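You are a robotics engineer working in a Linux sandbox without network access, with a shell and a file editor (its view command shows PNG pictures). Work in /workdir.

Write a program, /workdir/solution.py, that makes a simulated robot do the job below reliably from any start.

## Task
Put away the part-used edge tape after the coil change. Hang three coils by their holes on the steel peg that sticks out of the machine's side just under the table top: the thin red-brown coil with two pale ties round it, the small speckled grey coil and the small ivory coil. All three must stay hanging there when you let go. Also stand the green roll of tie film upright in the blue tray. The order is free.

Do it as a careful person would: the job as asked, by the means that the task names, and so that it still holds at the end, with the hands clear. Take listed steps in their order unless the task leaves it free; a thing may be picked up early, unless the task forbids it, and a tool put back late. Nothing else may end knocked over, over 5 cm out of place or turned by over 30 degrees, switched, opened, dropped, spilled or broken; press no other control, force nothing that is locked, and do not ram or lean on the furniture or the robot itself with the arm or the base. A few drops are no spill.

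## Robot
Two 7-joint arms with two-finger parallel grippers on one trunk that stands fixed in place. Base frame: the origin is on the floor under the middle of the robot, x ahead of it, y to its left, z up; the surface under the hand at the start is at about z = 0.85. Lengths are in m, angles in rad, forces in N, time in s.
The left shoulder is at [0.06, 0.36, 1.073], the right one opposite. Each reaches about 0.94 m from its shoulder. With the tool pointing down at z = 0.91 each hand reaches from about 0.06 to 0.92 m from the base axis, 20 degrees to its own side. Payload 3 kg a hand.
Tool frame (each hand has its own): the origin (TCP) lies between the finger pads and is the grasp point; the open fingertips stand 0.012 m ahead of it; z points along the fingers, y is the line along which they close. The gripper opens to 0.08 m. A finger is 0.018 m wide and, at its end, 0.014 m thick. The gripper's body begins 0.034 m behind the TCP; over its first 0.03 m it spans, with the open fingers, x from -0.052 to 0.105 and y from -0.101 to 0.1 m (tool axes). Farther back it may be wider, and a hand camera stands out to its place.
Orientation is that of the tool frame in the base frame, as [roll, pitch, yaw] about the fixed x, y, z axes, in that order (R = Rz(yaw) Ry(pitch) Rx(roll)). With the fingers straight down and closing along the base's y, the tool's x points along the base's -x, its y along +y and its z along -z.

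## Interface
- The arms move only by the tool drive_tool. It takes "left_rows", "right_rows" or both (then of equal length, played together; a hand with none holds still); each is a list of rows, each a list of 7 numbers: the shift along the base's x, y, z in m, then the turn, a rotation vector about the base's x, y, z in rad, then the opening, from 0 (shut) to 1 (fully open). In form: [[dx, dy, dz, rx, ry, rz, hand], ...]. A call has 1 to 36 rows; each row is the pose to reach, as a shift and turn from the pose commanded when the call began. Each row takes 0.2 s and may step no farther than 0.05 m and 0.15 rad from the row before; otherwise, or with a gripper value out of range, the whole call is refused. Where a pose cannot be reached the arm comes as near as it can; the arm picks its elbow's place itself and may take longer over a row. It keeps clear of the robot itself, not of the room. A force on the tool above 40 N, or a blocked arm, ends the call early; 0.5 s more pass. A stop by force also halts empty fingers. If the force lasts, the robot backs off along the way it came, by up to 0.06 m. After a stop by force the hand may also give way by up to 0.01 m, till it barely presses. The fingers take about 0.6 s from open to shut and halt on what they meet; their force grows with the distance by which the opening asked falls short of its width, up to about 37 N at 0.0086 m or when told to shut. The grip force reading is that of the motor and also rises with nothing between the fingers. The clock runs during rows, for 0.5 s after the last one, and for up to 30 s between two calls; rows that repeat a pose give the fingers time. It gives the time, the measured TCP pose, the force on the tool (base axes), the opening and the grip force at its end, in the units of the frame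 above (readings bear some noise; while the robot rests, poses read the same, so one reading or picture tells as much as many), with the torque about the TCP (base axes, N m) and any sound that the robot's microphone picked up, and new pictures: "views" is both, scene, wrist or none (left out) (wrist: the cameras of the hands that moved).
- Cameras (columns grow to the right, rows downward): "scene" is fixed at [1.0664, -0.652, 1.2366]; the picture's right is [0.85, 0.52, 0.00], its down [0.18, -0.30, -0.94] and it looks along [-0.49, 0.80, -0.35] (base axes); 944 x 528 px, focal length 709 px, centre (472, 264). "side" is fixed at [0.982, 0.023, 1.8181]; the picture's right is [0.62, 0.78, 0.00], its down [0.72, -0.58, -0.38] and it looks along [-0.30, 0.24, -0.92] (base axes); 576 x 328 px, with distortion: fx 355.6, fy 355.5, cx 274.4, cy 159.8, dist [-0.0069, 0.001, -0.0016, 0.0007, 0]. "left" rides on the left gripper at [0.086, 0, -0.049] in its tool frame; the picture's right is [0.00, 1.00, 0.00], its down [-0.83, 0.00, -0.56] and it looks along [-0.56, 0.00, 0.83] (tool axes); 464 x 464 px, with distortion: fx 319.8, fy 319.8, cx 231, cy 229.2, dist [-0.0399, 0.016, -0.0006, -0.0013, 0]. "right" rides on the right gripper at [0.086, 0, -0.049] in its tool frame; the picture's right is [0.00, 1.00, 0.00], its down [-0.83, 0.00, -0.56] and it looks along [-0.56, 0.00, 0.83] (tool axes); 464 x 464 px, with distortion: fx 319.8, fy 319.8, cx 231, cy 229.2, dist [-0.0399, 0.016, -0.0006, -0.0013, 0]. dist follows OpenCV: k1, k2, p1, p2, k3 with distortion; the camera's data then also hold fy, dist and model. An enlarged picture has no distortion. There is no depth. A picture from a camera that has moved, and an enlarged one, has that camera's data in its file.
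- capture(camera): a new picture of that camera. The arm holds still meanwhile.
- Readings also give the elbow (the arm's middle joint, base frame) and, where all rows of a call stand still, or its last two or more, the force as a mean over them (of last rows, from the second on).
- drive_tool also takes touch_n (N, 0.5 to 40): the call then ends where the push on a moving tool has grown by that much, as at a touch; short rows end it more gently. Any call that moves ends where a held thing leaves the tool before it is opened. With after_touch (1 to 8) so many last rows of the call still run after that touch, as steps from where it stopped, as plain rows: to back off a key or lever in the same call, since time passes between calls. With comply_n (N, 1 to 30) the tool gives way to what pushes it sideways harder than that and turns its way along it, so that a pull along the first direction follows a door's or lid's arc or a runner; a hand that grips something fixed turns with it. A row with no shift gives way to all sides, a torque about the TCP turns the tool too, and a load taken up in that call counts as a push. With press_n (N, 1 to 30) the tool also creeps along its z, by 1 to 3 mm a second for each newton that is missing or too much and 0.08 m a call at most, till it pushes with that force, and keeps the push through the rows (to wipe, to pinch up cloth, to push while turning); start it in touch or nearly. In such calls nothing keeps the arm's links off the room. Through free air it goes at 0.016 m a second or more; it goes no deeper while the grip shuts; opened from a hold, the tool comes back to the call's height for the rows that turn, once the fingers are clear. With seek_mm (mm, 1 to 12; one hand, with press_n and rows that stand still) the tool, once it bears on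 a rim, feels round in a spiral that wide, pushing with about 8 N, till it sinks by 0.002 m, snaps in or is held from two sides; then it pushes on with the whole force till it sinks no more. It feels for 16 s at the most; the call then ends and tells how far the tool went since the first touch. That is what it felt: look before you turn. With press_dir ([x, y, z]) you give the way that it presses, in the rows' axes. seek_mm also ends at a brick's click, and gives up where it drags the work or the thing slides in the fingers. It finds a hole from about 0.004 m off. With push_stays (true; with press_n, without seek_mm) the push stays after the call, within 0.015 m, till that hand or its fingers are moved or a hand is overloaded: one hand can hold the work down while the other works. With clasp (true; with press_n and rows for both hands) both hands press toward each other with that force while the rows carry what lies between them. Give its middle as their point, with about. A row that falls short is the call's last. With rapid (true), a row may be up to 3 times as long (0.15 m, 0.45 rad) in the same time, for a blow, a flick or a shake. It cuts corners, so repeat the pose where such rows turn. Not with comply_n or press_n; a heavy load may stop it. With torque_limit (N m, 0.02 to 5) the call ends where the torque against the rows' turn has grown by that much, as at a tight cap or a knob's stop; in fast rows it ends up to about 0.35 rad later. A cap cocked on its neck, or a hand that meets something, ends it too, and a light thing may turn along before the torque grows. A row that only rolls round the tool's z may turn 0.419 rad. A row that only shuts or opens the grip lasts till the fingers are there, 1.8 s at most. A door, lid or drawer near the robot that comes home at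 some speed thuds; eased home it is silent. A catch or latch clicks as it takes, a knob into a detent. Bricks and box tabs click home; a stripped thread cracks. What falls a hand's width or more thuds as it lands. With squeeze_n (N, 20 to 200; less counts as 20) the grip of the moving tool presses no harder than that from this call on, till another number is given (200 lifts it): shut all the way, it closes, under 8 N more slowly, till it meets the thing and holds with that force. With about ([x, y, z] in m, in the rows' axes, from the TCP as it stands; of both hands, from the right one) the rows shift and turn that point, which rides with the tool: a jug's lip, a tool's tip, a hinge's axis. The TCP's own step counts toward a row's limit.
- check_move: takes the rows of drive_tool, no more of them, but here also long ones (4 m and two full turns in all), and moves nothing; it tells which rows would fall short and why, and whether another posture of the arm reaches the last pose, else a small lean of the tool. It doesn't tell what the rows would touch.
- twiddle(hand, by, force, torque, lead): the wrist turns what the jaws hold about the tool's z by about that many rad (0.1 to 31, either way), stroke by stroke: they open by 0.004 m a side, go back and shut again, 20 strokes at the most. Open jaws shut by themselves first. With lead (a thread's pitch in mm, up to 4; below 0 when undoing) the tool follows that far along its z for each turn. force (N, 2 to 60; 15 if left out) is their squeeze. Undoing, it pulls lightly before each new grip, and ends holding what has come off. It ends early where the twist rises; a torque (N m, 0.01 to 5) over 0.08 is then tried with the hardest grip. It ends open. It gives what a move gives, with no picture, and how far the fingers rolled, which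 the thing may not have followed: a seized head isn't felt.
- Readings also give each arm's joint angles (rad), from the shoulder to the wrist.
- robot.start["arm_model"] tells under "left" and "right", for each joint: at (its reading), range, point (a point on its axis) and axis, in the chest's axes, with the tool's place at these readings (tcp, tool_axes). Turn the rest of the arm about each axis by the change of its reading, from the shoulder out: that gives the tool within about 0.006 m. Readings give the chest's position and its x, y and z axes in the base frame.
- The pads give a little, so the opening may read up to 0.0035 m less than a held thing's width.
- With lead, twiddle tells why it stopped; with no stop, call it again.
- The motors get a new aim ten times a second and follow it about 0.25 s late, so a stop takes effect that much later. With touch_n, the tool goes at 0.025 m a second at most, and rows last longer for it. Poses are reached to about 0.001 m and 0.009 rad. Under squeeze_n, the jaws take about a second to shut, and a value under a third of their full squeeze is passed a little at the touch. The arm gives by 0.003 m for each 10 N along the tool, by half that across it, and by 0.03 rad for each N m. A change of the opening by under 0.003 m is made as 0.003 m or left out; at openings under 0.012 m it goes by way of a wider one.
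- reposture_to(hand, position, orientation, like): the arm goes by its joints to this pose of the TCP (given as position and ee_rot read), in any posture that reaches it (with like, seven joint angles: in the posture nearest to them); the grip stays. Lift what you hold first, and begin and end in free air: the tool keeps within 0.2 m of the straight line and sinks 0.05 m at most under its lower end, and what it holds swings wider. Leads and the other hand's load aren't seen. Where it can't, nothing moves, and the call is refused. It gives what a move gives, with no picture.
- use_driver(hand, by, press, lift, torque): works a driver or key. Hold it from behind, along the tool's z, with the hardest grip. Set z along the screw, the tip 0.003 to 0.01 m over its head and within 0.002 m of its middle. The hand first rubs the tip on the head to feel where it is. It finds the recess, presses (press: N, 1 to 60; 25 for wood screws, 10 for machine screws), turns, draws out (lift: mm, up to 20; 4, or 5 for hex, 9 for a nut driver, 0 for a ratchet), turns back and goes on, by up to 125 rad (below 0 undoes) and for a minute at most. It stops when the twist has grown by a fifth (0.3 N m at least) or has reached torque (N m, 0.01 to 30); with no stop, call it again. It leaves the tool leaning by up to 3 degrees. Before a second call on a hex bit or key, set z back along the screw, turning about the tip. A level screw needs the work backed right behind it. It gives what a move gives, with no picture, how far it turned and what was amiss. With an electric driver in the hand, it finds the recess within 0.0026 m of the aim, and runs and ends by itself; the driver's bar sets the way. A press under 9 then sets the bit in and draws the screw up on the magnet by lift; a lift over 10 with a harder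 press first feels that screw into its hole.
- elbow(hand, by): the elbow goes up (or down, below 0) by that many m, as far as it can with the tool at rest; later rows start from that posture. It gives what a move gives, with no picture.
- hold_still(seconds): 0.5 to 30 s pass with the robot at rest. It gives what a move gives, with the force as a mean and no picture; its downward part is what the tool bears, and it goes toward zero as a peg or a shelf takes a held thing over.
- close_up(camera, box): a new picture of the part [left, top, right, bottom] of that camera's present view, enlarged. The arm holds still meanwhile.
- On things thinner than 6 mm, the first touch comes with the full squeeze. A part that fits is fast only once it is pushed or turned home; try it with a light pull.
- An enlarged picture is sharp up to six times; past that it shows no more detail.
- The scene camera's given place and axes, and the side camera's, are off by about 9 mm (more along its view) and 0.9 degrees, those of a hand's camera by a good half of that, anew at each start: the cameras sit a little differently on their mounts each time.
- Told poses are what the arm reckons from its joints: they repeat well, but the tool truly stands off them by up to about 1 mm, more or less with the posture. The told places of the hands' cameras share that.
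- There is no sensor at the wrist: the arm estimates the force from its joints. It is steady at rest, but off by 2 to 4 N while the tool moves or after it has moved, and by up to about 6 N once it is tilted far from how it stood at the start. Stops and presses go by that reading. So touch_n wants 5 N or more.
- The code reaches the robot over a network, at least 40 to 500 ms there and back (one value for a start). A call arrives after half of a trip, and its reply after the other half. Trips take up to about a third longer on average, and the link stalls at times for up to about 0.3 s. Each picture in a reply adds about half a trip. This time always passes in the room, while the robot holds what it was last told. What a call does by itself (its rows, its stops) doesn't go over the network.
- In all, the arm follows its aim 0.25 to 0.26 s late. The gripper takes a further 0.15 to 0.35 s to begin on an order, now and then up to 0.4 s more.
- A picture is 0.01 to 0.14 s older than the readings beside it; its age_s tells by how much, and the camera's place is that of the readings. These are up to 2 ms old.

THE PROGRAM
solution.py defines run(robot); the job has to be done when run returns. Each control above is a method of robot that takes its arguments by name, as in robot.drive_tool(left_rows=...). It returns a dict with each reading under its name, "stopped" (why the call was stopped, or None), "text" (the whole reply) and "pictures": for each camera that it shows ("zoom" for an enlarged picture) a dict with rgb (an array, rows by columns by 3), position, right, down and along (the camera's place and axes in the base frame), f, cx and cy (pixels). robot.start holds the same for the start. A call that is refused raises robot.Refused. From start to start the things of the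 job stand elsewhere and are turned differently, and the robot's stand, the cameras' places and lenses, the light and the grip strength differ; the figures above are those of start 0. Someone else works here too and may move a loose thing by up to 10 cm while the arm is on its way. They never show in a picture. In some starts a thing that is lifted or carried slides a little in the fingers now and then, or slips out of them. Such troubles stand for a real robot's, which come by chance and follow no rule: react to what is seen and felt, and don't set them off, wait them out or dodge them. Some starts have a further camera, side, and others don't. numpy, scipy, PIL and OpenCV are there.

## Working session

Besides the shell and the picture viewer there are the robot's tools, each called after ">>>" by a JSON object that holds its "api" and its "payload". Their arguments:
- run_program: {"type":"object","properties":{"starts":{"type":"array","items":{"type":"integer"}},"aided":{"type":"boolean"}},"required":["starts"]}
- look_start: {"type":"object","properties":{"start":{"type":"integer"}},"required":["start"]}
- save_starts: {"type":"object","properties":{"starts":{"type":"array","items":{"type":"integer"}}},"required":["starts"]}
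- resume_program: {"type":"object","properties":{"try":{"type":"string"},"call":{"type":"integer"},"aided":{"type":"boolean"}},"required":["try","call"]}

Start 0 reads:
t: 0.0
left_position: [0.4374, 0.3116, 1.1631]
left_ee_rot: [-3.142, 0.0, 3.142]
left_wrist_force: [0.0, 0.0, 0.0]
left_torque: [0.0, 0.0, 0.0]
left_grip_width: 0.08
left_grip_force: 0.1
left_joint angles: [0.058, -0.567, 0.058, 2.384, 0.031, 1.325, 0.098]
left_elbow: [-0.04, 0.361, 1.3841]
right_position: [0.6324, -0.0391, 1.0778]
right_ee_rot: [3.141, 0.0, -3.14]
right_wrist_force: [0.0, 0.0, 0.0]
right_torque: [0.0, 0.0, 0.0]
right_grip_width: 0.08
right_grip_force: 0.1
right_joint angles: [0.436, 0.33, 0.087, 1.607, -0.03, 1.204, 0.527]
right_elbow: [0.2199, -0.2768, 1.345]
chest position: [-0.0, 0.0002, 1.073]
chest axes: [[1.0, 0.0002, 0.0], [-0.0002, 1.0, 0.0], [0.0, 0.0, 1.0]]
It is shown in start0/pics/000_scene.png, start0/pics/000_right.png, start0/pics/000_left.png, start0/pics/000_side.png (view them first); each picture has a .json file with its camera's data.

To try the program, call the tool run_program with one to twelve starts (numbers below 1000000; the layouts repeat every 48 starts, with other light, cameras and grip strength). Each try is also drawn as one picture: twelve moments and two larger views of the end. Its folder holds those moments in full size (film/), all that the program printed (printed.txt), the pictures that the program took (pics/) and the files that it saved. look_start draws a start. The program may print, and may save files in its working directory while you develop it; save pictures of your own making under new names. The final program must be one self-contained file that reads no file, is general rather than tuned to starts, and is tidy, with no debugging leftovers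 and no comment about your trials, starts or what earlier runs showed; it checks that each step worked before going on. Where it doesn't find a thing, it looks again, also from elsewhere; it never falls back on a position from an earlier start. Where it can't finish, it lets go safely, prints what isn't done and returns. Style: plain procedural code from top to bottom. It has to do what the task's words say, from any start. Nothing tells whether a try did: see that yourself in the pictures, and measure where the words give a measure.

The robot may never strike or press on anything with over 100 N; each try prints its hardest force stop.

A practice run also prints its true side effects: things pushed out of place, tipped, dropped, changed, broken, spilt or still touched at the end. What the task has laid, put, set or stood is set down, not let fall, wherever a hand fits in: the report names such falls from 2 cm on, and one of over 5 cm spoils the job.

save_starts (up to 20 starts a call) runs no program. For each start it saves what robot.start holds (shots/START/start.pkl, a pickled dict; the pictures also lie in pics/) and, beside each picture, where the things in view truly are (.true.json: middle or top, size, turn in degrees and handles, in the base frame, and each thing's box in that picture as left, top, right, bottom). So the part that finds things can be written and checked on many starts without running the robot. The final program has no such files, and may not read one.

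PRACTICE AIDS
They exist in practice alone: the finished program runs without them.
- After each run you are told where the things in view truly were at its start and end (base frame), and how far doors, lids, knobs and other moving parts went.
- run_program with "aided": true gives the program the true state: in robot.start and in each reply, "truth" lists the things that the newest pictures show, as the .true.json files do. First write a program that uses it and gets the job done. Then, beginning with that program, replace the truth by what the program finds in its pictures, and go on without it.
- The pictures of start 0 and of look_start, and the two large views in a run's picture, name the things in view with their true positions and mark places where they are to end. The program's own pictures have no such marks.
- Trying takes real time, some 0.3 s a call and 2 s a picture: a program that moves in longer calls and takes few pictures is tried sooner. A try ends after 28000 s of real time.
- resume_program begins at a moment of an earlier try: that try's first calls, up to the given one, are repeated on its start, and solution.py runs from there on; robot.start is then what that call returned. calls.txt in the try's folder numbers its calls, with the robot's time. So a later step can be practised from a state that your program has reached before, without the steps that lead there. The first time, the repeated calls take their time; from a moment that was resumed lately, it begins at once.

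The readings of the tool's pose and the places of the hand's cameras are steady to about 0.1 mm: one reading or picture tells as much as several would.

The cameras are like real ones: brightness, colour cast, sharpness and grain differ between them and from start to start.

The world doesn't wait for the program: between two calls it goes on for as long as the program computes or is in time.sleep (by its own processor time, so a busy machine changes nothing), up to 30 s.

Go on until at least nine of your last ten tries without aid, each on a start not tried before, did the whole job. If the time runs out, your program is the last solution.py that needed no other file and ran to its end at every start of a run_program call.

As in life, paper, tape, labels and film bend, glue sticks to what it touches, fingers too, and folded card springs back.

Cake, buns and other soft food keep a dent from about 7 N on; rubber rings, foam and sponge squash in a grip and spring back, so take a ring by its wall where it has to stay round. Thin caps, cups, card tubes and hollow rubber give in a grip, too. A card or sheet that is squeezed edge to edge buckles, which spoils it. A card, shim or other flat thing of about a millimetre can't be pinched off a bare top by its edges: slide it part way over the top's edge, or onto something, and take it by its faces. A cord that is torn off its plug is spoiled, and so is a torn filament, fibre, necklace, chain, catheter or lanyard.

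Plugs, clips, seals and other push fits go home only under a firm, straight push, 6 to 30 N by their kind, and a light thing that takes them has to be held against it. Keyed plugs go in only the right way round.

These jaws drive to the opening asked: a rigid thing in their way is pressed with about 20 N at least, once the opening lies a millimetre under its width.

```bash
cd /workdir; ls -laR . | head -50; cat start0/pics/*.json; nproc; free -g; python3 -c "import numpy, scipy, cv2, PIL; print(numpy.__version__, scipy.__version__, cv2.__version__, PIL.__version__)"; pip list 2>/dev/null
```

```text
.:
total 16
drwxr-xr-x  4 agent agent 4096 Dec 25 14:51 .
drwxr-xr-x 22 root  root  4096 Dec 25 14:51 ..
drwxr-xr-x  2 agent agent 4096 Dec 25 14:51 pics
drwxr-xr-x  3 agent agent 4096 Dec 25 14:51 start0

./pics:
total 8
drwxr-xr-x 2 agent agent 4096 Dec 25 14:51 .
drwxr-xr-x 4 agent agent 4096 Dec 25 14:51 ..

./start0:
total 12
drwxr-xr-x 3 agent agent 4096 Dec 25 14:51 .
drwxr-xr-x 4 agent agent 4096 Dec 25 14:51 ..
drwxr-xr-x 2 agent agent 4096 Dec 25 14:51 pics

./start0/pics:
total 1472
drwxr-xr-x 2 agent agent   4096 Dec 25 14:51 .
drwxr-xr-x 3 agent agent   4096 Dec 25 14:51 ..
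-rw-r--r-- 1 agent agent    273 Jan  1  1970 000_left.json
-rw-r--r-- 1 agent agent 269165 Jan  1  1970 000_left.png
-rw-r--r-- 1 agent agent    277 Jan  1  1970 000_right.json
-rw-r--r-- 1 agent agent 311659 Jan  1  1970 000_right.png
-rw-r--r-- 1 agent agent    195 Jan  1  1970 000_scene.json
-rw-r--r-- 1 agent agent 626514 Jan  1  1970 000_scene.png
-rw-r--r-- 1 agent agent    272 Jan  1  1970 000_side.json
-rw-r--r-- 1 agent agent 268035 Jan  1  1970 000_side.png
{"position": [0.3513, 0.3119, 1.2118], "right": [-0.0012, 1.0, -0.0016], "down": [0.827, 0.002, 0.5623], "along": [0.5623, -0.0006, -0.827], "f": 319.8, "cx": 231.0, "cy": 229.2, "fy": 319.8, "dist": [-0.0399, 0.016, -0.0006, -0.0013, 0], "model": "radial", "age_s": 0.049}{"position": [0.5468, -0.0388, 1.1282], "right": [-0.0018, 1.0, -0.0016], "down": [0.8266, 0.0024, 0.5628], "along": [0.5628, -0.0004, -0.8266], "f": 319.8, "cx": 231.0, "cy": 229.2, "fy": 319.8, "dist": [-0.0399, 0.016, -0.0006, -0.0013, 0], "model": "radial", "age_s": 0.033}{"position": [1.0664, -0.652, 1.2366], "right": [0.8522, 0.5233, 0.0], "down": [0.182, -0.2963, -0.9376], "along": [-0.4906, 0.799, -0.3477], "f": 708.7, "cx": 472.0, "cy": 264.0, "age_s": 0.069}{"position": [0.982, 0.023, 1.8181], "right": [0.623, 0.7822, 0.0], "down": [0.7221, -0.5752, -0.3844], "along": [-0.3006, 0.2395, -0.9232], "f": 355.6, "cx": 274.4, "cy": 159.8, "fy": 355.5, "dist": [-0.0069, 0.001, -0.0016, 0.0007, 0], "model": "radial", "age_s": 0.064}2
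               total        used        free      shared  buff/cache   available
Mem:               3           0           3           0           0           3
Swap:              0           0           0
2.3.5 1.16.1 4.12.0 12.3.0
```

View /workdir/start0/pics/000_scene.png

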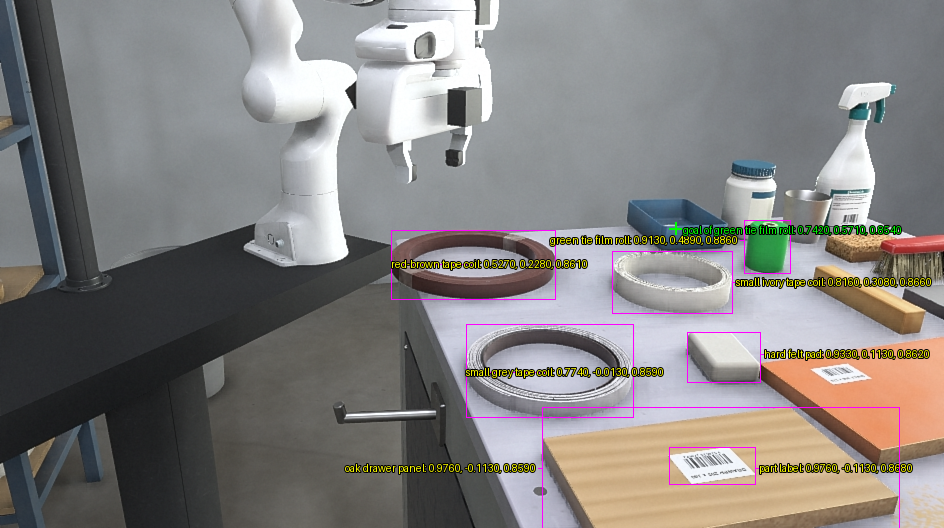

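View /workdir/start0/pics/000_right.png

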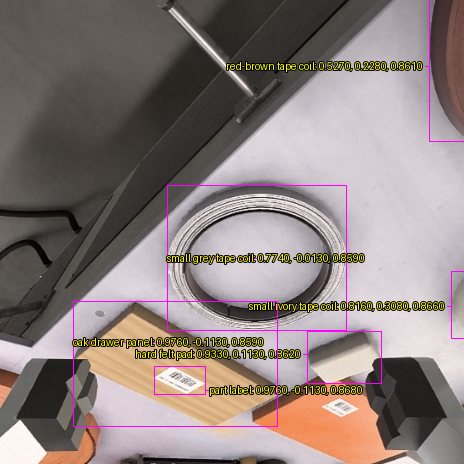

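View /workdir/start0/pics/000_left.png

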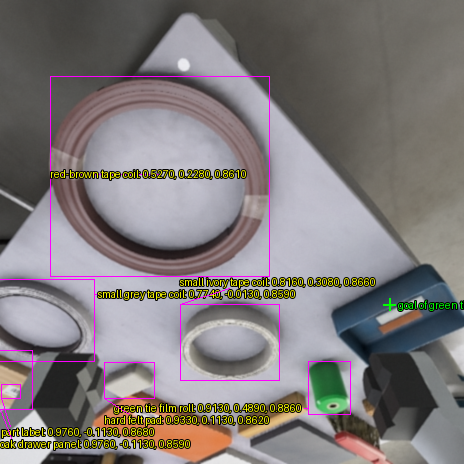

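View /workdir/start0/pics/000_side.png

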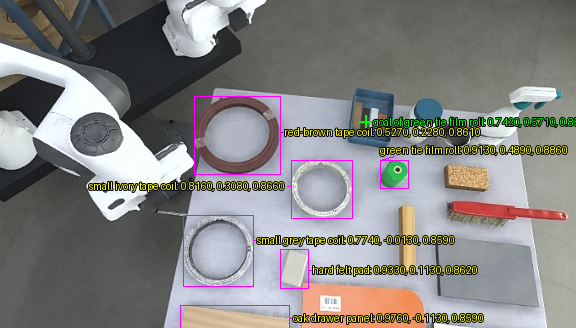

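>>> {"api": "save_starts", "payload": {"starts": [0,1,2,3,4,5,6,7,8,9,10,11,12,13,14,15,16,17,18,19]}}

```text
shots/0: start.pkl, pics/000_scene.true.json, pics/000_right.true.json, pics/000_left.true.json, pics/000_side.true.json
shots/1: start.pkl, pics/000_scene.true.json, pics/000_right.true.json, pics/000_left.true.json, pics/000_side.true.json
shots/2: start.pkl, pics/000_scene.true.json, pics/000_right.true.json, pics/000_left.true.json, pics/000_side.true.json
shots/3: start.pkl, pics/000_scene.true.json, pics/000_right.true.json, pics/000_left.true.json, pics/000_side.true.json
shots/4: start.pkl, pics/000_scene.true.json, pics/000_right.true.json, pics/000_left.true.json, pics/000_side.true.json
shots/5: start.pkl, pics/000_scene.true.json, pics/000_right.true.json, pics/000_left.true.json, pics/000_side.true.json
shots/6: start.pkl, pics/000_scene.true.json, pics/000_right.true.json, pics/000_left.true.json, pics/000_side.true.json
shots/7: start.pkl, pics/000_scene.true.json, pics/000_right.true.json, pics/000_left.true.json, pics/000_side.true.json
shots/8: start.pkl, pics/000_scene.true.json, pics/000_right.true.json, pics/000_left.true.json, pics/000_side.true.json
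shots/9: start.pkl, pics/000_scene.true.json, pics/000_right.true.json, pics/000_left.true.json, pics/000_side.true.json
shots/10: start.pkl, pics/000_scene.true.json, pics/000_right.true.json, pics/000_left.true.json, pics/000_side.true.json
shots/11: start.pkl, pics/000_scene.true.json, pics/000_right.true.json, pics/000_left.true.json, pics/000_side.true.json
shots/12: start.pkl, pics/000_scene.true.json, pics/000_right.true.json, pics/000_left.true.json, pics/000_side.true.json
shots/13: start.pkl, pics/000_scene.true.json, pics/000_right.true.json, pics/000_left.true.json, pics/000_side.true.json
shots/14: start.pkl, pics/000_scene.true.json, pics/000_right.true.json, pics/000_left.true.json, pics/000_side.true.json
shots/15: start.pkl, pics/000_scene.true.json, pics/000_right.true.json, pics/000_left.true.json, pics/000_side.true.json
shots/16: start.pkl, pics/000_scene.true.json, pics/000_right.true.json, pics/000_left.true.json, pics/000_side.true.json
shots/17: start.pkl, pics/000_scene.true.json, pics/000_right.true.json, pics/000_left.true.json, pics/000_side.true.json
shots/18: start.pkl, pics/000_scene.true.json, pics/000_right.true.json, pics/000_left.true.json, pics/000_side.true.json
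shots/19: start.pkl, pics/000_scene.true.json, pics/000_right.true.json, pics/000_left.true.json, pics/000_side.true.json
```

```bash
cd /workdir; ls shots/0 shots/0/pics; cat shots/0/pics/000_scene.true.json; echo; python3 -c "
import pickle
s=pickle.load(open('shots/0/start.pkl','rb'))
for k,v in s.items():
    if k=='pictures':
        for c,p in v.items(): print(c,{a:(b if a!='rgb' else b.shape) for a,b in p.items()})
    else: print(k,':',v)
"
```

```text
shots/0:
pics
start.pkl

shots/0/pics:
000_left.json
000_left.png
000_left.true.json
000_right.json
000_right.png
000_right.true.json
000_scene.json
000_scene.png
000_scene.true.json
000_side.json
000_side.png
000_side.true.json
{"time_s": 0.0, "things": [{"name": "red-brown tape coil", "centre": [0.527, 0.228, 0.861], "size": [0.256, 0.256, 0.022], "yaw": 130.0, "tilt": 0, "foot_top_z": [0.85, 0.872], "box": [391, 230, 555, 299]}, {"name": "coil peg", "top": [0.578, -0.059, 0.757], "size": [0.014, 0.11], "yaw": -45.0}, {"name": "small grey tape coil", "centre": [0.774, -0.013, 0.859], "size": [0.19, 0.19, 0.018], "yaw": -23.0, "tilt": 0, "foot_top_z": [0.85, 0.868], "box": [466, 324, 633, 417]}, {"name": "small ivory tape coil", "centre": [0.816, 0.308, 0.866], "size": [0.17, 0.17, 0.032], "yaw": 122.0, "tilt": 0, "foot_top_z": [0.85, 0.882], "box": [612, 251, 732, 313]}, {"name": "green tie film roll", "centre": [0.913, 0.489, 0.886], "size": [0.061, 0.058, 0.072], "yaw": -65.0, "tilt": 0, "foot_top_z": [0.85, 0.922], "box": [744, 220, 790, 273]}, {"name": "offcut tray", "top": [0.742, 0.571, 0.854], "size": [0.164, 0.114], "yaw": 130.0}, {"name": "hard felt pad", "centre": [0.933, 0.113, 0.862], "size": [0.085, 0.055, 0.025], "yaw": -55.0, "tilt": 0, "foot_top_z": [0.85, 0.875], "box": [687, 332, 760, 382]}, {"name":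 "part label", "centre": [0.976, -0.113, 0.868], "size": [0.06, 0.04, 0.0], "yaw": -135.0, "tilt": 0, "foot_top_z": [0.868, 0.869], "box": [669, 447, 755, 484]}, {"name": "oak drawer panel", "centre": [0.976, -0.113, 0.859], "size": [0.26, 0.14, 0.018], "yaw": -135.0, "tilt": 0, "foot_top_z": [0.85, 0.868], "box": [542, 407, 899, 528]}]}
stopped : None
text : t: 0.0
left_position: [0.4374, 0.3116, 1.1631]
left_ee_rot: [-3.142, 0.0, 3.142]
left_wrist_force: [0.0, 0.0, 0.0]
left_torque: [0.0, 0.0, 0.0]
left_grip_width: 0.08
left_grip_force: 0.1
left_joint angles: [0.058, -0.567, 0.058, 2.384, 0.031, 1.325, 0.098]
left_elbow: [-0.04, 0.361, 1.3841]
right_position: [0.6324, -0.0391, 1.0778]
right_ee_rot: [3.141, 0.0, -3.14]
right_wrist_force: [0.0, 0.0, 0.0]
right_torque: [0.0, 0.0, 0.0]
right_grip_width: 0.08
right_grip_force: 0.1
right_joint angles: [0.436, 0.33, 0.087, 1.607, -0.03, 1.204, 0.527]
right_elbow: [0.2199, -0.2768, 1.345]
chest position: [-0.0, 0.0002, 1.073]
chest axes: [[1.0, 0.0002, 0.0], [-0.0002, 1.0, 0.0], [0.0, 0.0, 1.0]]
t : 0.0
left_position : [0.4374, 0.3116, 1.1631]
left_ee_rot : [-3.142, 0.0, 3.142]
left_wrist_force : [0.0, 0.0, 0.0]
left_torque : [0.0, 0.0, 0.0]
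left_grip_width : 0.08
left_grip_force : 0.1
left_joint angles : [0.058, -0.567, 0.058, 2.384, 0.031, 1.325, 0.098]
left_elbow : [-0.04, 0.361, 1.3841]
right_position : [0.6324, -0.0391, 1.0778]
right_ee_rot : [3.141, 0.0, -3.14]
right_wrist_force : [0.0, 0.0, 0.0]
right_torque : [0.0, 0.0, 0.0]
right_grip_width : 0.08
right_grip_force : 0.1
right_joint angles : [0.436, 0.33, 0.087, 1.607, -0.03, 1.204, 0.527]
right_elbow : [0.2199, -0.2768, 1.345]
chest position : [-0.0, 0.0002, 1.073]
chest axes : [[1.0, 0.0002, 0.0], [-0.0002, 1.0, 0.0], [0.0, 0.0, 1.0]]
scene {'position': array([ 1.0664, -0.652 ,  1.2366]), 'right': array([0.8522, 0.5233, 0.    ]), 'down': array([ 0.182 , -0.2963, -0.9376]), 'along': array([-0.4906,  0.799 , -0.3477]), 'f': 708.7, 'cx': 472.0, 'cy': 264.0, 'age_s': 0.069, 'rgb': (528, 944, 3)}
right {'position': array([ 0.5468, -0.0388,  1.1282]), 'right': array([-0.0018,  1.    , -0.0016]), 'down': array([0.8266, 0.0024, 0.5628]), 'along': array([ 5.628e-01, -4.000e-04, -8.266e-01]), 'f': 319.8, 'cx': 231.0, 'cy': 229.2, 'fy': 319.8, 'dist': array([-0.0399,  0.016 , -0.0006, -0.0013,  0.    ]), 'model': 'radial', 'age_s': 0.033, 'rgb': (464, 464, 3)}
left {'position': array([0.3513, 0.3119, 1.2118]), 'right': array([-0.0012,  1.    , -0.0016]), 'down': array([0.827 , 0.002 , 0.5623]), 'along': array([ 5.623e-01, -6.000e-04, -8.270e-01]), 'f': 319.8, 'cx': 231.0, 'cy': 229.2, 'fy': 319.8, 'dist': array([-0.0399,  0.016 , -0.0006, -0.0013,  0.    ]), 'model': 'radial', 'age_s': 0.049, 'rgb': (464, 464, 3)}
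side {'position': array([0.982 , 0.023 , 1.8181]), 'right': array([0.623 , 0.7822, 0.    ]), 'down': array([ 0.7221, -0.5752, -0.3844]), 'along': array([-0.3006,  0.2395, -0.9232]), 'f': 355.6, 'cx': 274.4, 'cy': 159.8, 'fy': 355.5, 'dist': array([-0.0069,  0.001 , -0.0016,  0.0007,  0.    ]), 'model': 'radial', 'age_s': 0.064, 'rgb': (328, 576, 3)}
arm_model : {'left': {'at': [0.05707, -0.56688, 0.05707, 2.38377, 0.03194, 1.32488, 0.09791], 'range': [[-2.86234, 2.86234], [-1.72788, 1.72788], [-2.86234, 2.86234], [0.10472, 3.03687], [-2.86234, 2.86234], [-0.57596, 3.12414], [-3.64774, 2.07694]], 'point': [[0.06, 0.36, 0.0], [0.06, 0.36, 0.0], [-0.1094, 0.3697, 0.2666], [-0.0403, 0.361, 0.3108], [0.3501, 0.3202, 0.297], [0.3501, 0.3202, 0.297], [0.4376, 0.3116, 0.19]], 'axis': [[0.0, 0.0, -1.0], [0.057, 0.9984, 0.0], [0.5362, -0.0306, -0.8435], [0.105, 0.994, 0.0306], [-0.9651, 0.0944, 0.2441], [0.0972, 0.9953, -0.0004], [0.0008, 0.0003, 1.0]], 'slides': [False, False, False, False, False, False, False], 'tcp': [0.4375, 0.3116, 0.09], 'tool_axes': [[-1.0, -0.0005, 0.0008], [-0.0005, 1.0, -0.0003], [-0.0008, -0.0003, -1.0]]}, 'right': {'at': [0.43651, 0.33022, 0.08657, 1.6078, -0.03002, 1.20498, 0.52796], 'range': [[-2.86234, 2.86234], [-1.72788, 1.72788], [-2.86234, 2.86234], [0.10472, 3.03687], [-2.86234, 2.86234], [-0.57596, 3.12414], [-3.64774, 2.07694]], 'point': [[0.06, -0.36, 0.0], [0.06, -0.36, 0.0], [0.1529, -0.3167, 0.2989], [0.2203, -0.2773, 0.2723], [0.5566, -0.0836, 0.2118], [0.5566, -0.0836, 0.2118], [0.6325, -0.0392, 0.1048]], 'axis': [[0.0, 0.0, 1.0], [-0.4228, 0.9062, 0.0], [0.2939, 0.1371, 0.9459], [-0.4952, 0.8683, 0.028], [0.8061, 0.4713, -0.3579], [-0.5047, 0.8633, 0.0], [-0.0002, -0.0001, -1.0]], 'slides': [False, False, False, False, False, False, False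], 'tcp': [0.6325, -0.0392, 0.0048], 'tool_axes': [[-1.0, -0.0012, 0.0002], [-0.0012, 1.0, -0.0001], [-0.0002, -0.0001, -1.0]]}}
```

>>> {"api": "save_starts", "payload": {"starts": [20,21,22,23,24,25,26,27,28,29,30,31,32,33,34,35]}}

```text
shots/20: start.pkl, pics/000_scene.true.json, pics/000_right.true.json, pics/000_left.true.json, pics/000_side.true.json
shots/21: start.pkl, pics/000_scene.true.json, pics/000_right.true.json, pics/000_left.true.json, pics/000_side.true.json
shots/22: start.pkl, pics/000_scene.true.json, pics/000_right.true.json, pics/000_left.true.json, pics/000_side.true.json
shots/23: start.pkl, pics/000_scene.true.json, pics/000_right.true.json, pics/000_left.true.json, pics/000_side.true.json
shots/24: start.pkl, pics/000_scene.true.json, pics/000_right.true.json, pics/000_left.true.json, pics/000_side.true.json
shots/25: start.pkl, pics/000_scene.true.json, pics/000_right.true.json, pics/000_left.true.json, pics/000_side.true.json
shots/26: start.pkl, pics/000_scene.true.json, pics/000_right.true.json, pics/000_left.true.json, pics/000_side.true.json
shots/27: start.pkl, pics/000_scene.true.json, pics/000_right.true.json, pics/000_left.true.json, pics/000_side.true.json
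shots/28: start.pkl, pics/000_scene.true.json, pics/000_right.true.json, pics/000_left.true.json, pics/000_side.true.json
shots/29: start.pkl, pics/000_scene.true.json, pics/000_right.true.json, pics/000_left.true.json, pics/000_side.true.json
shots/30: start.pkl, pics/000_scene.true.json, pics/000_right.true.json, pics/000_left.true.json, pics/000_side.true.json
shots/31: start.pkl, pics/000_scene.true.json, pics/000_right.true.json, pics/000_left.true.json, pics/000_side.true.json
shots/32: start.pkl, pics/000_scene.true.json, pics/000_right.true.json, pics/000_left.true.json, pics/000_side.true.json
shots/33: start.pkl, pics/000_scene.true.json, pics/000_right.true.json, pics/000_left.true.json, pics/000_side.true.json
shots/34: start.pkl, pics/000_scene.true.json, pics/000_right.true.json, pics/000_left.true.json, pics/000_side.true.json
shots/35: start.pkl, pics/000_scene.true.json, pics/000_right.true.json, pics/000_left.true.json, pics/000_side.true.json
```

```bash
cd /workdir; mkdir -p dev viz; cat > dev/sheet.py <<'E'
import pickle,sys,numpy as np,cv2
def sheet(ims,cols,name,w=None):
    if w: ims=[cv2.resize(i,(w,int(i.shape[0]*w/i.shape[1])),interpolation=cv2.INTER_AREA) for i in ims]
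    h=max(i.shape[0] for i in ims); ww=max(i.shape[1] for i in ims)
    rows=(len(ims)+cols-1)//cols
    out=np.zeros((rows*h,cols*ww,3),np.uint8)
    for k,i in enumerate(ims):
        out[k//cols*h:k//cols*h+i.shape[0],k%cols*ww:k%cols*ww+i.shape[1]]=i
    cv2.imwrite(name,out[:,:,::-1])
if __name__=='__main__':
    cam=sys.argv[1]; a,b=int(sys.argv[2]),int(sys.argv[3])
    ims=[]
    for s in range(a,b):
        st=pickle.load(open(f'shots/{s}/start.pkl','rb'))
        im=st['pictures'][cam]['rgb'].copy()
        cv2.putText(im,str(s),(10,40),0,1.3,(255,255,0),3)
        ims.append(im)
    sheet(ims,int(sys.argv[4]),sys.argv[6],int(sys.argv[5]))
E
python3 dev/sheet.py scene 0 12 3 620 viz/s0.png; python3 dev/sheet.py scene 12 24 3 620 viz/s1.png
python3 - <<'E'
import json,pickle,glob,numpy as np
for s in range(36):
    th={}
    for f in glob.glob(f'shots/{s}/pics/*.true.json'):
        for t in json.load(open(f))['things']: th[t['name']]=t
    st=pickle.load(open(f'shots/{s}/start.pkl','rb'))
    o=f"{s:2d} "
    for n in ['red-brown tape coil','small grey tape coil','small ivory tape coil','green tie film roll','offcut tray','coil peg']:
        t=th.get(n)
        if t is None: o+=' NONE'; continue
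        c=t.get('centre',t.get('top'))
        o+=f" {n.split()[1][:3] if n.startswith('small') else n[:3]} {c[0]:.2f},{c[1]:.2f},{c[2]:.3f}"
        if 'peg' in n or 'tray' in n or 'red' in n: o+=f" y{t['yaw']:.0f}"
    print(o)
sizes={}
for s in range(36):
    for f in glob.glob(f'shots/{s}/pics/*.true.json'):
        for t in json.load(open(f))['things']: sizes.setdefault(t['name'],set()).add(tuple(t['size']))
for k,v in sizes.items(): print(k,v)
E
```

```text
 0  red 0.53,0.23,0.861 y130 gre 0.77,-0.01,0.859 ivo 0.82,0.31,0.866 gre 0.91,0.49,0.886 off 0.74,0.57,0.854 y130 coi 0.58,-0.06,0.757 y-45
 1  red 0.55,0.03,0.861 y-135 gre 0.70,-0.19,0.859 ivo 0.84,0.09,0.866 gre 0.93,0.34,0.886 off 0.72,0.33,0.854 y62 coi 0.58,-0.27,0.757 y-45
 2  red 0.46,0.32,0.861 y-151 gre 0.68,0.11,0.859 ivo 0.81,0.35,0.866 gre 0.86,0.56,0.886 off 0.61,0.56,0.854 y37 coi 0.51,0.01,0.757 y-45
 3  red 0.53,0.20,0.861 y57 gre 0.72,-0.02,0.859 ivo 0.85,0.26,0.866 gre 0.92,0.50,0.886 off 0.70,0.44,0.854 y-16 coi 0.58,-0.13,0.757 y-45
 4  red 0.55,0.17,0.861 y-135 gre 0.74,-0.05,0.859 ivo 0.86,0.22,0.866 gre 0.91,0.39,0.886 off 0.74,0.47,0.854 y117 coi 0.58,-0.13,0.757 y-45
 5  red 0.55,0.31,0.861 y-135 gre 0.70,0.11,0.859 ivo 0.86,0.40,0.866 gre 0.80,0.62,0.886 off 0.68,0.56,0.854 y139 coi 0.58,0.01,0.757 y-45
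 6  red 0.50,0.32,0.861 y47 gre 0.69,0.12,0.859 ivo 0.79,0.42,0.866 gre 0.90,0.64,0.886 off 0.71,0.61,0.854 y68 coi 0.54,0.05,0.757 y-45
 7  red 0.56,0.37,0.861 y54 gre 0.82,0.14,0.859 ivo 0.89,0.40,0.866 gre 0.82,0.67,0.886 off 0.70,0.61,0.854 y-46 coi 0.61,0.05,0.757 y-45
 8  red 0.55,0.24,0.861 y-135 gre 0.81,0.02,0.859 ivo 0.88,0.27,0.866 gre 0.91,0.55,0.886 off 0.69,0.52,0.854 y136 coi 0.58,-0.06,0.757 y-45
 9  red 0.50,0.37,0.861 y-48 gre 0.75,0.08,0.859 ivo 0.83,0.40,0.866 gre 0.88,0.60,0.886 off 0.68,0.56,0.854 y41 coi 0.58,0.01,0.757 y-45
10  red 0.48,0.30,0.861 y-56 gre 0.69,0.12,0.859 ivo 0.79,0.36,0.866 gre 0.88,0.56,0.886 off 0.70,0.52,0.854 y-129 coi 0.54,-0.02,0.757 y-45
11  red 0.49,0.12,0.861 y-136 gre 0.76,-0.13,0.859 ivo 0.86,0.19,0.866 gre 0.92,0.42,0.886 off 0.66,0.30,0.854 y126 coi 0.58,-0.20,0.757 y-45
12  red 0.52,0.35,0.861 y-135 gre 0.70,0.12,0.859 ivo 0.82,0.40,0.866 gre 0.92,0.50,0.886 off 0.68,0.63,0.854 y149 coi 0.54,0.05,0.757 y-45
13  red 0.52,0.13,0.861 y-118 gre 0.74,-0.11,0.859 ivo 0.85,0.18,0.866 gre 0.96,0.43,0.886 off 0.73,0.39,0.854 y154 coi 0.58,-0.20,0.757 y-45
14  red 0.54,0.12,0.861 y-45 gre 0.76,-0.12,0.859 ivo 0.86,0.15,0.866 gre 0.97,0.24,0.886 off 0.79,0.32,0.854 y-137 coi 0.58,-0.20,0.757 y-45
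15  red 0.51,0.31,0.861 y133 gre 0.68,0.08,0.859 ivo 0.82,0.33,0.866 gre 0.92,0.43,0.886 off 0.68,0.56,0.854 y-44 coi 0.54,-0.02,0.757 y-45
16  red 0.55,0.10,0.861 y-135 gre 0.77,-0.10,0.859 ivo 0.86,0.15,0.866 gre 0.74,0.47,0.886 off 0.72,0.28,0.854 y54 coi 0.58,-0.20,0.757 y-45
17  red 0.55,0.24,0.861 y-135 gre 0.78,0.02,0.859 ivo 0.86,0.29,0.866 gre 0.98,0.38,0.886 off 0.69,0.52,0.854 y72 coi 0.58,-0.06,0.757 y-45
18  red 0.55,0.03,0.861 y-135 gre 0.75,-0.18,0.859 ivo 0.87,0.11,0.866 gre 0.82,0.34,0.886 off 0.68,0.29,0.854 y150 coi 0.58,-0.27,0.757 y-45
19  red 0.44,0.04,0.861 y-126 gre 0.66,-0.14,0.859 ivo 0.81,0.06,0.866 gre 0.93,0.32,0.886 off 0.65,0.29,0.854 y-103 coi 0.51,-0.27,0.757 y-45
20  red 0.50,0.03,0.861 y-136 gre 0.67,-0.20,0.859 ivo 0.79,0.08,0.866 gre 0.86,0.20,0.886 off 0.58,0.27,0.854 y-45 coi 0.51,-0.27,0.757 y-45
21  red 0.49,0.32,0.861 y-43 gre 0.73,0.06,0.859 ivo 0.83,0.39,0.866 gre 0.90,0.59,0.886 off 0.65,0.51,0.854 y-152 coi 0.54,-0.02,0.757 y-45
22  red 0.48,0.31,0.861 y-135 gre 0.69,0.15,0.859 ivo 0.79,0.35,0.866 gre 0.96,0.41,0.886 off 0.65,0.54,0.854 y105 coi 0.51,0.01,0.757 y-45
23  red 0.50,0.28,0.861 y-52 gre 0.72,0.08,0.859 ivo 0.79,0.38,0.866 gre 0.70,0.52,0.886 off 0.59,0.59,0.854 y-134 coi 0.51,0.01,0.757 y-45
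24  red 0.52,0.32,0.861 y146 gre 0.76,0.08,0.859 ivo 0.86,0.37,0.866 gre 0.86,0.60,0.886 off 0.71,0.60,0.854 y131 coi 0.58,0.01,0.757 y-45
25  red 0.55,0.30,0.861 y140 gre 0.77,0.07,0.859 ivo 0.86,0.33,0.866 gre 0.94,0.50,0.886 off 0.69,0.59,0.854 y22 coi 0.58,0.01,0.757 y-45
26  red 0.52,0.21,0.861 y-144 gre 0.71,-0.05,0.859 ivo 0.85,0.20,0.866 gre 0.92,0.47,0.886 off 0.71,0.44,0.854 y29 coi 0.58,-0.13,0.757 y-45
27  red 0.44,0.07,0.861 y35 gre 0.65,-0.12,0.859 ivo 0.80,0.05,0.866 gre 0.84,0.34,0.886 off 0.66,0.32,0.854 y60 coi 0.51,-0.27,0.757 y-45
28  red 0.42,0.30,0.861 y47 gre 0.63,0.03,0.859 ivo 0.71,0.36,0.866 gre 0.74,0.62,0.886 off 0.56,0.59,0.854 y-119 coi 0.44,0.01,0.757 y-45
29  red 0.53,0.42,0.861 y-52 gre 0.74,0.16,0.859 ivo 0.90,0.44,0.866 gre 0.76,0.74,0.886 off 0.66,0.62,0.854 y-56 coi 0.58,0.08,0.757 y-45
30  red 0.44,0.26,0.861 y-152 gre 0.68,-0.00,0.859 ivo 0.81,0.32,0.866 gre 0.89,0.49,0.886 off 0.64,0.45,0.854 y-131 coi 0.51,-0.06,0.757 y-45
31  red 0.48,0.31,0.861 y-135 gre 0.70,0.05,0.859 ivo 0.78,0.35,0.866 gre 0.94,0.41,0.886 off 0.68,0.55,0.854 y-108 coi 0.51,0.01,0.757 y-45
32  red 0.58,0.12,0.861 y-127 gre 0.78,-0.06,0.859 ivo 0.88,0.21,0.866 gre 0.97,0.46,0.886 off 0.67,0.42,0.854 y26 coi 0.58,-0.13,0.757 y-45
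33  red 0.55,0.24,0.861 y-135 gre 0.73,0.03,0.859 ivo 0.85,0.30,0.866 gre 0.89,0.55,0.886 off 0.68,0.46,0.854 y86 coi 0.58,-0.06,0.757 y-45
34  red 0.59,0.35,0.861 y-135 gre 0.84,0.10,0.859 ivo 0.89,0.40,0.866 gre 0.93,0.55,0.886 off 0.79,0.64,0.854 y51 coi 0.61,0.05,0.757 y-45
35  red 0.48,0.03,0.861 y-135 gre 0.69,-0.23,0.859 ivo 0.81,0.08,0.866 gre 0.89,0.36,0.886 off 0.64,0.31,0.854 y-92 coi 0.51,-0.27,0.757 y-45
red-brown tape coil {(0.256, 0.256, 0.022)}
coil peg {(0.014, 0.11)}
small grey tape coil {(0.19, 0.19, 0.018)}
small ivory tape coil {(0.17, 0.17, 0.032)}
green tie film roll {(0.061, 0.058, 0.072)}
offcut tray {(0.164, 0.114)}
hard felt pad {(0.085, 0.055, 0.025)}
part label {(0.06, 0.04, 0.0)}
oak drawer panel {(0.26, 0.14, 0.018)}
blue offcut tray {(0.17, 0.12, 0.045)}
tape offcut {(0.086, 0.022, 0.001), (0.078, 0.022, 0.001), (0.07, 0.022, 0.001), (0.094, 0.022, 0.001)}
lid {(0.072, 0.071, 0.015)}
glue pellet jar {(0.084, 0.084, 0.128)}
steel measuring cup {(0.078, 0.076, 0.08)}
wooden rubbing block {(0.17, 0.032, 0.032)}
shelf label {(0.05, 0.034, 0.0)}
```

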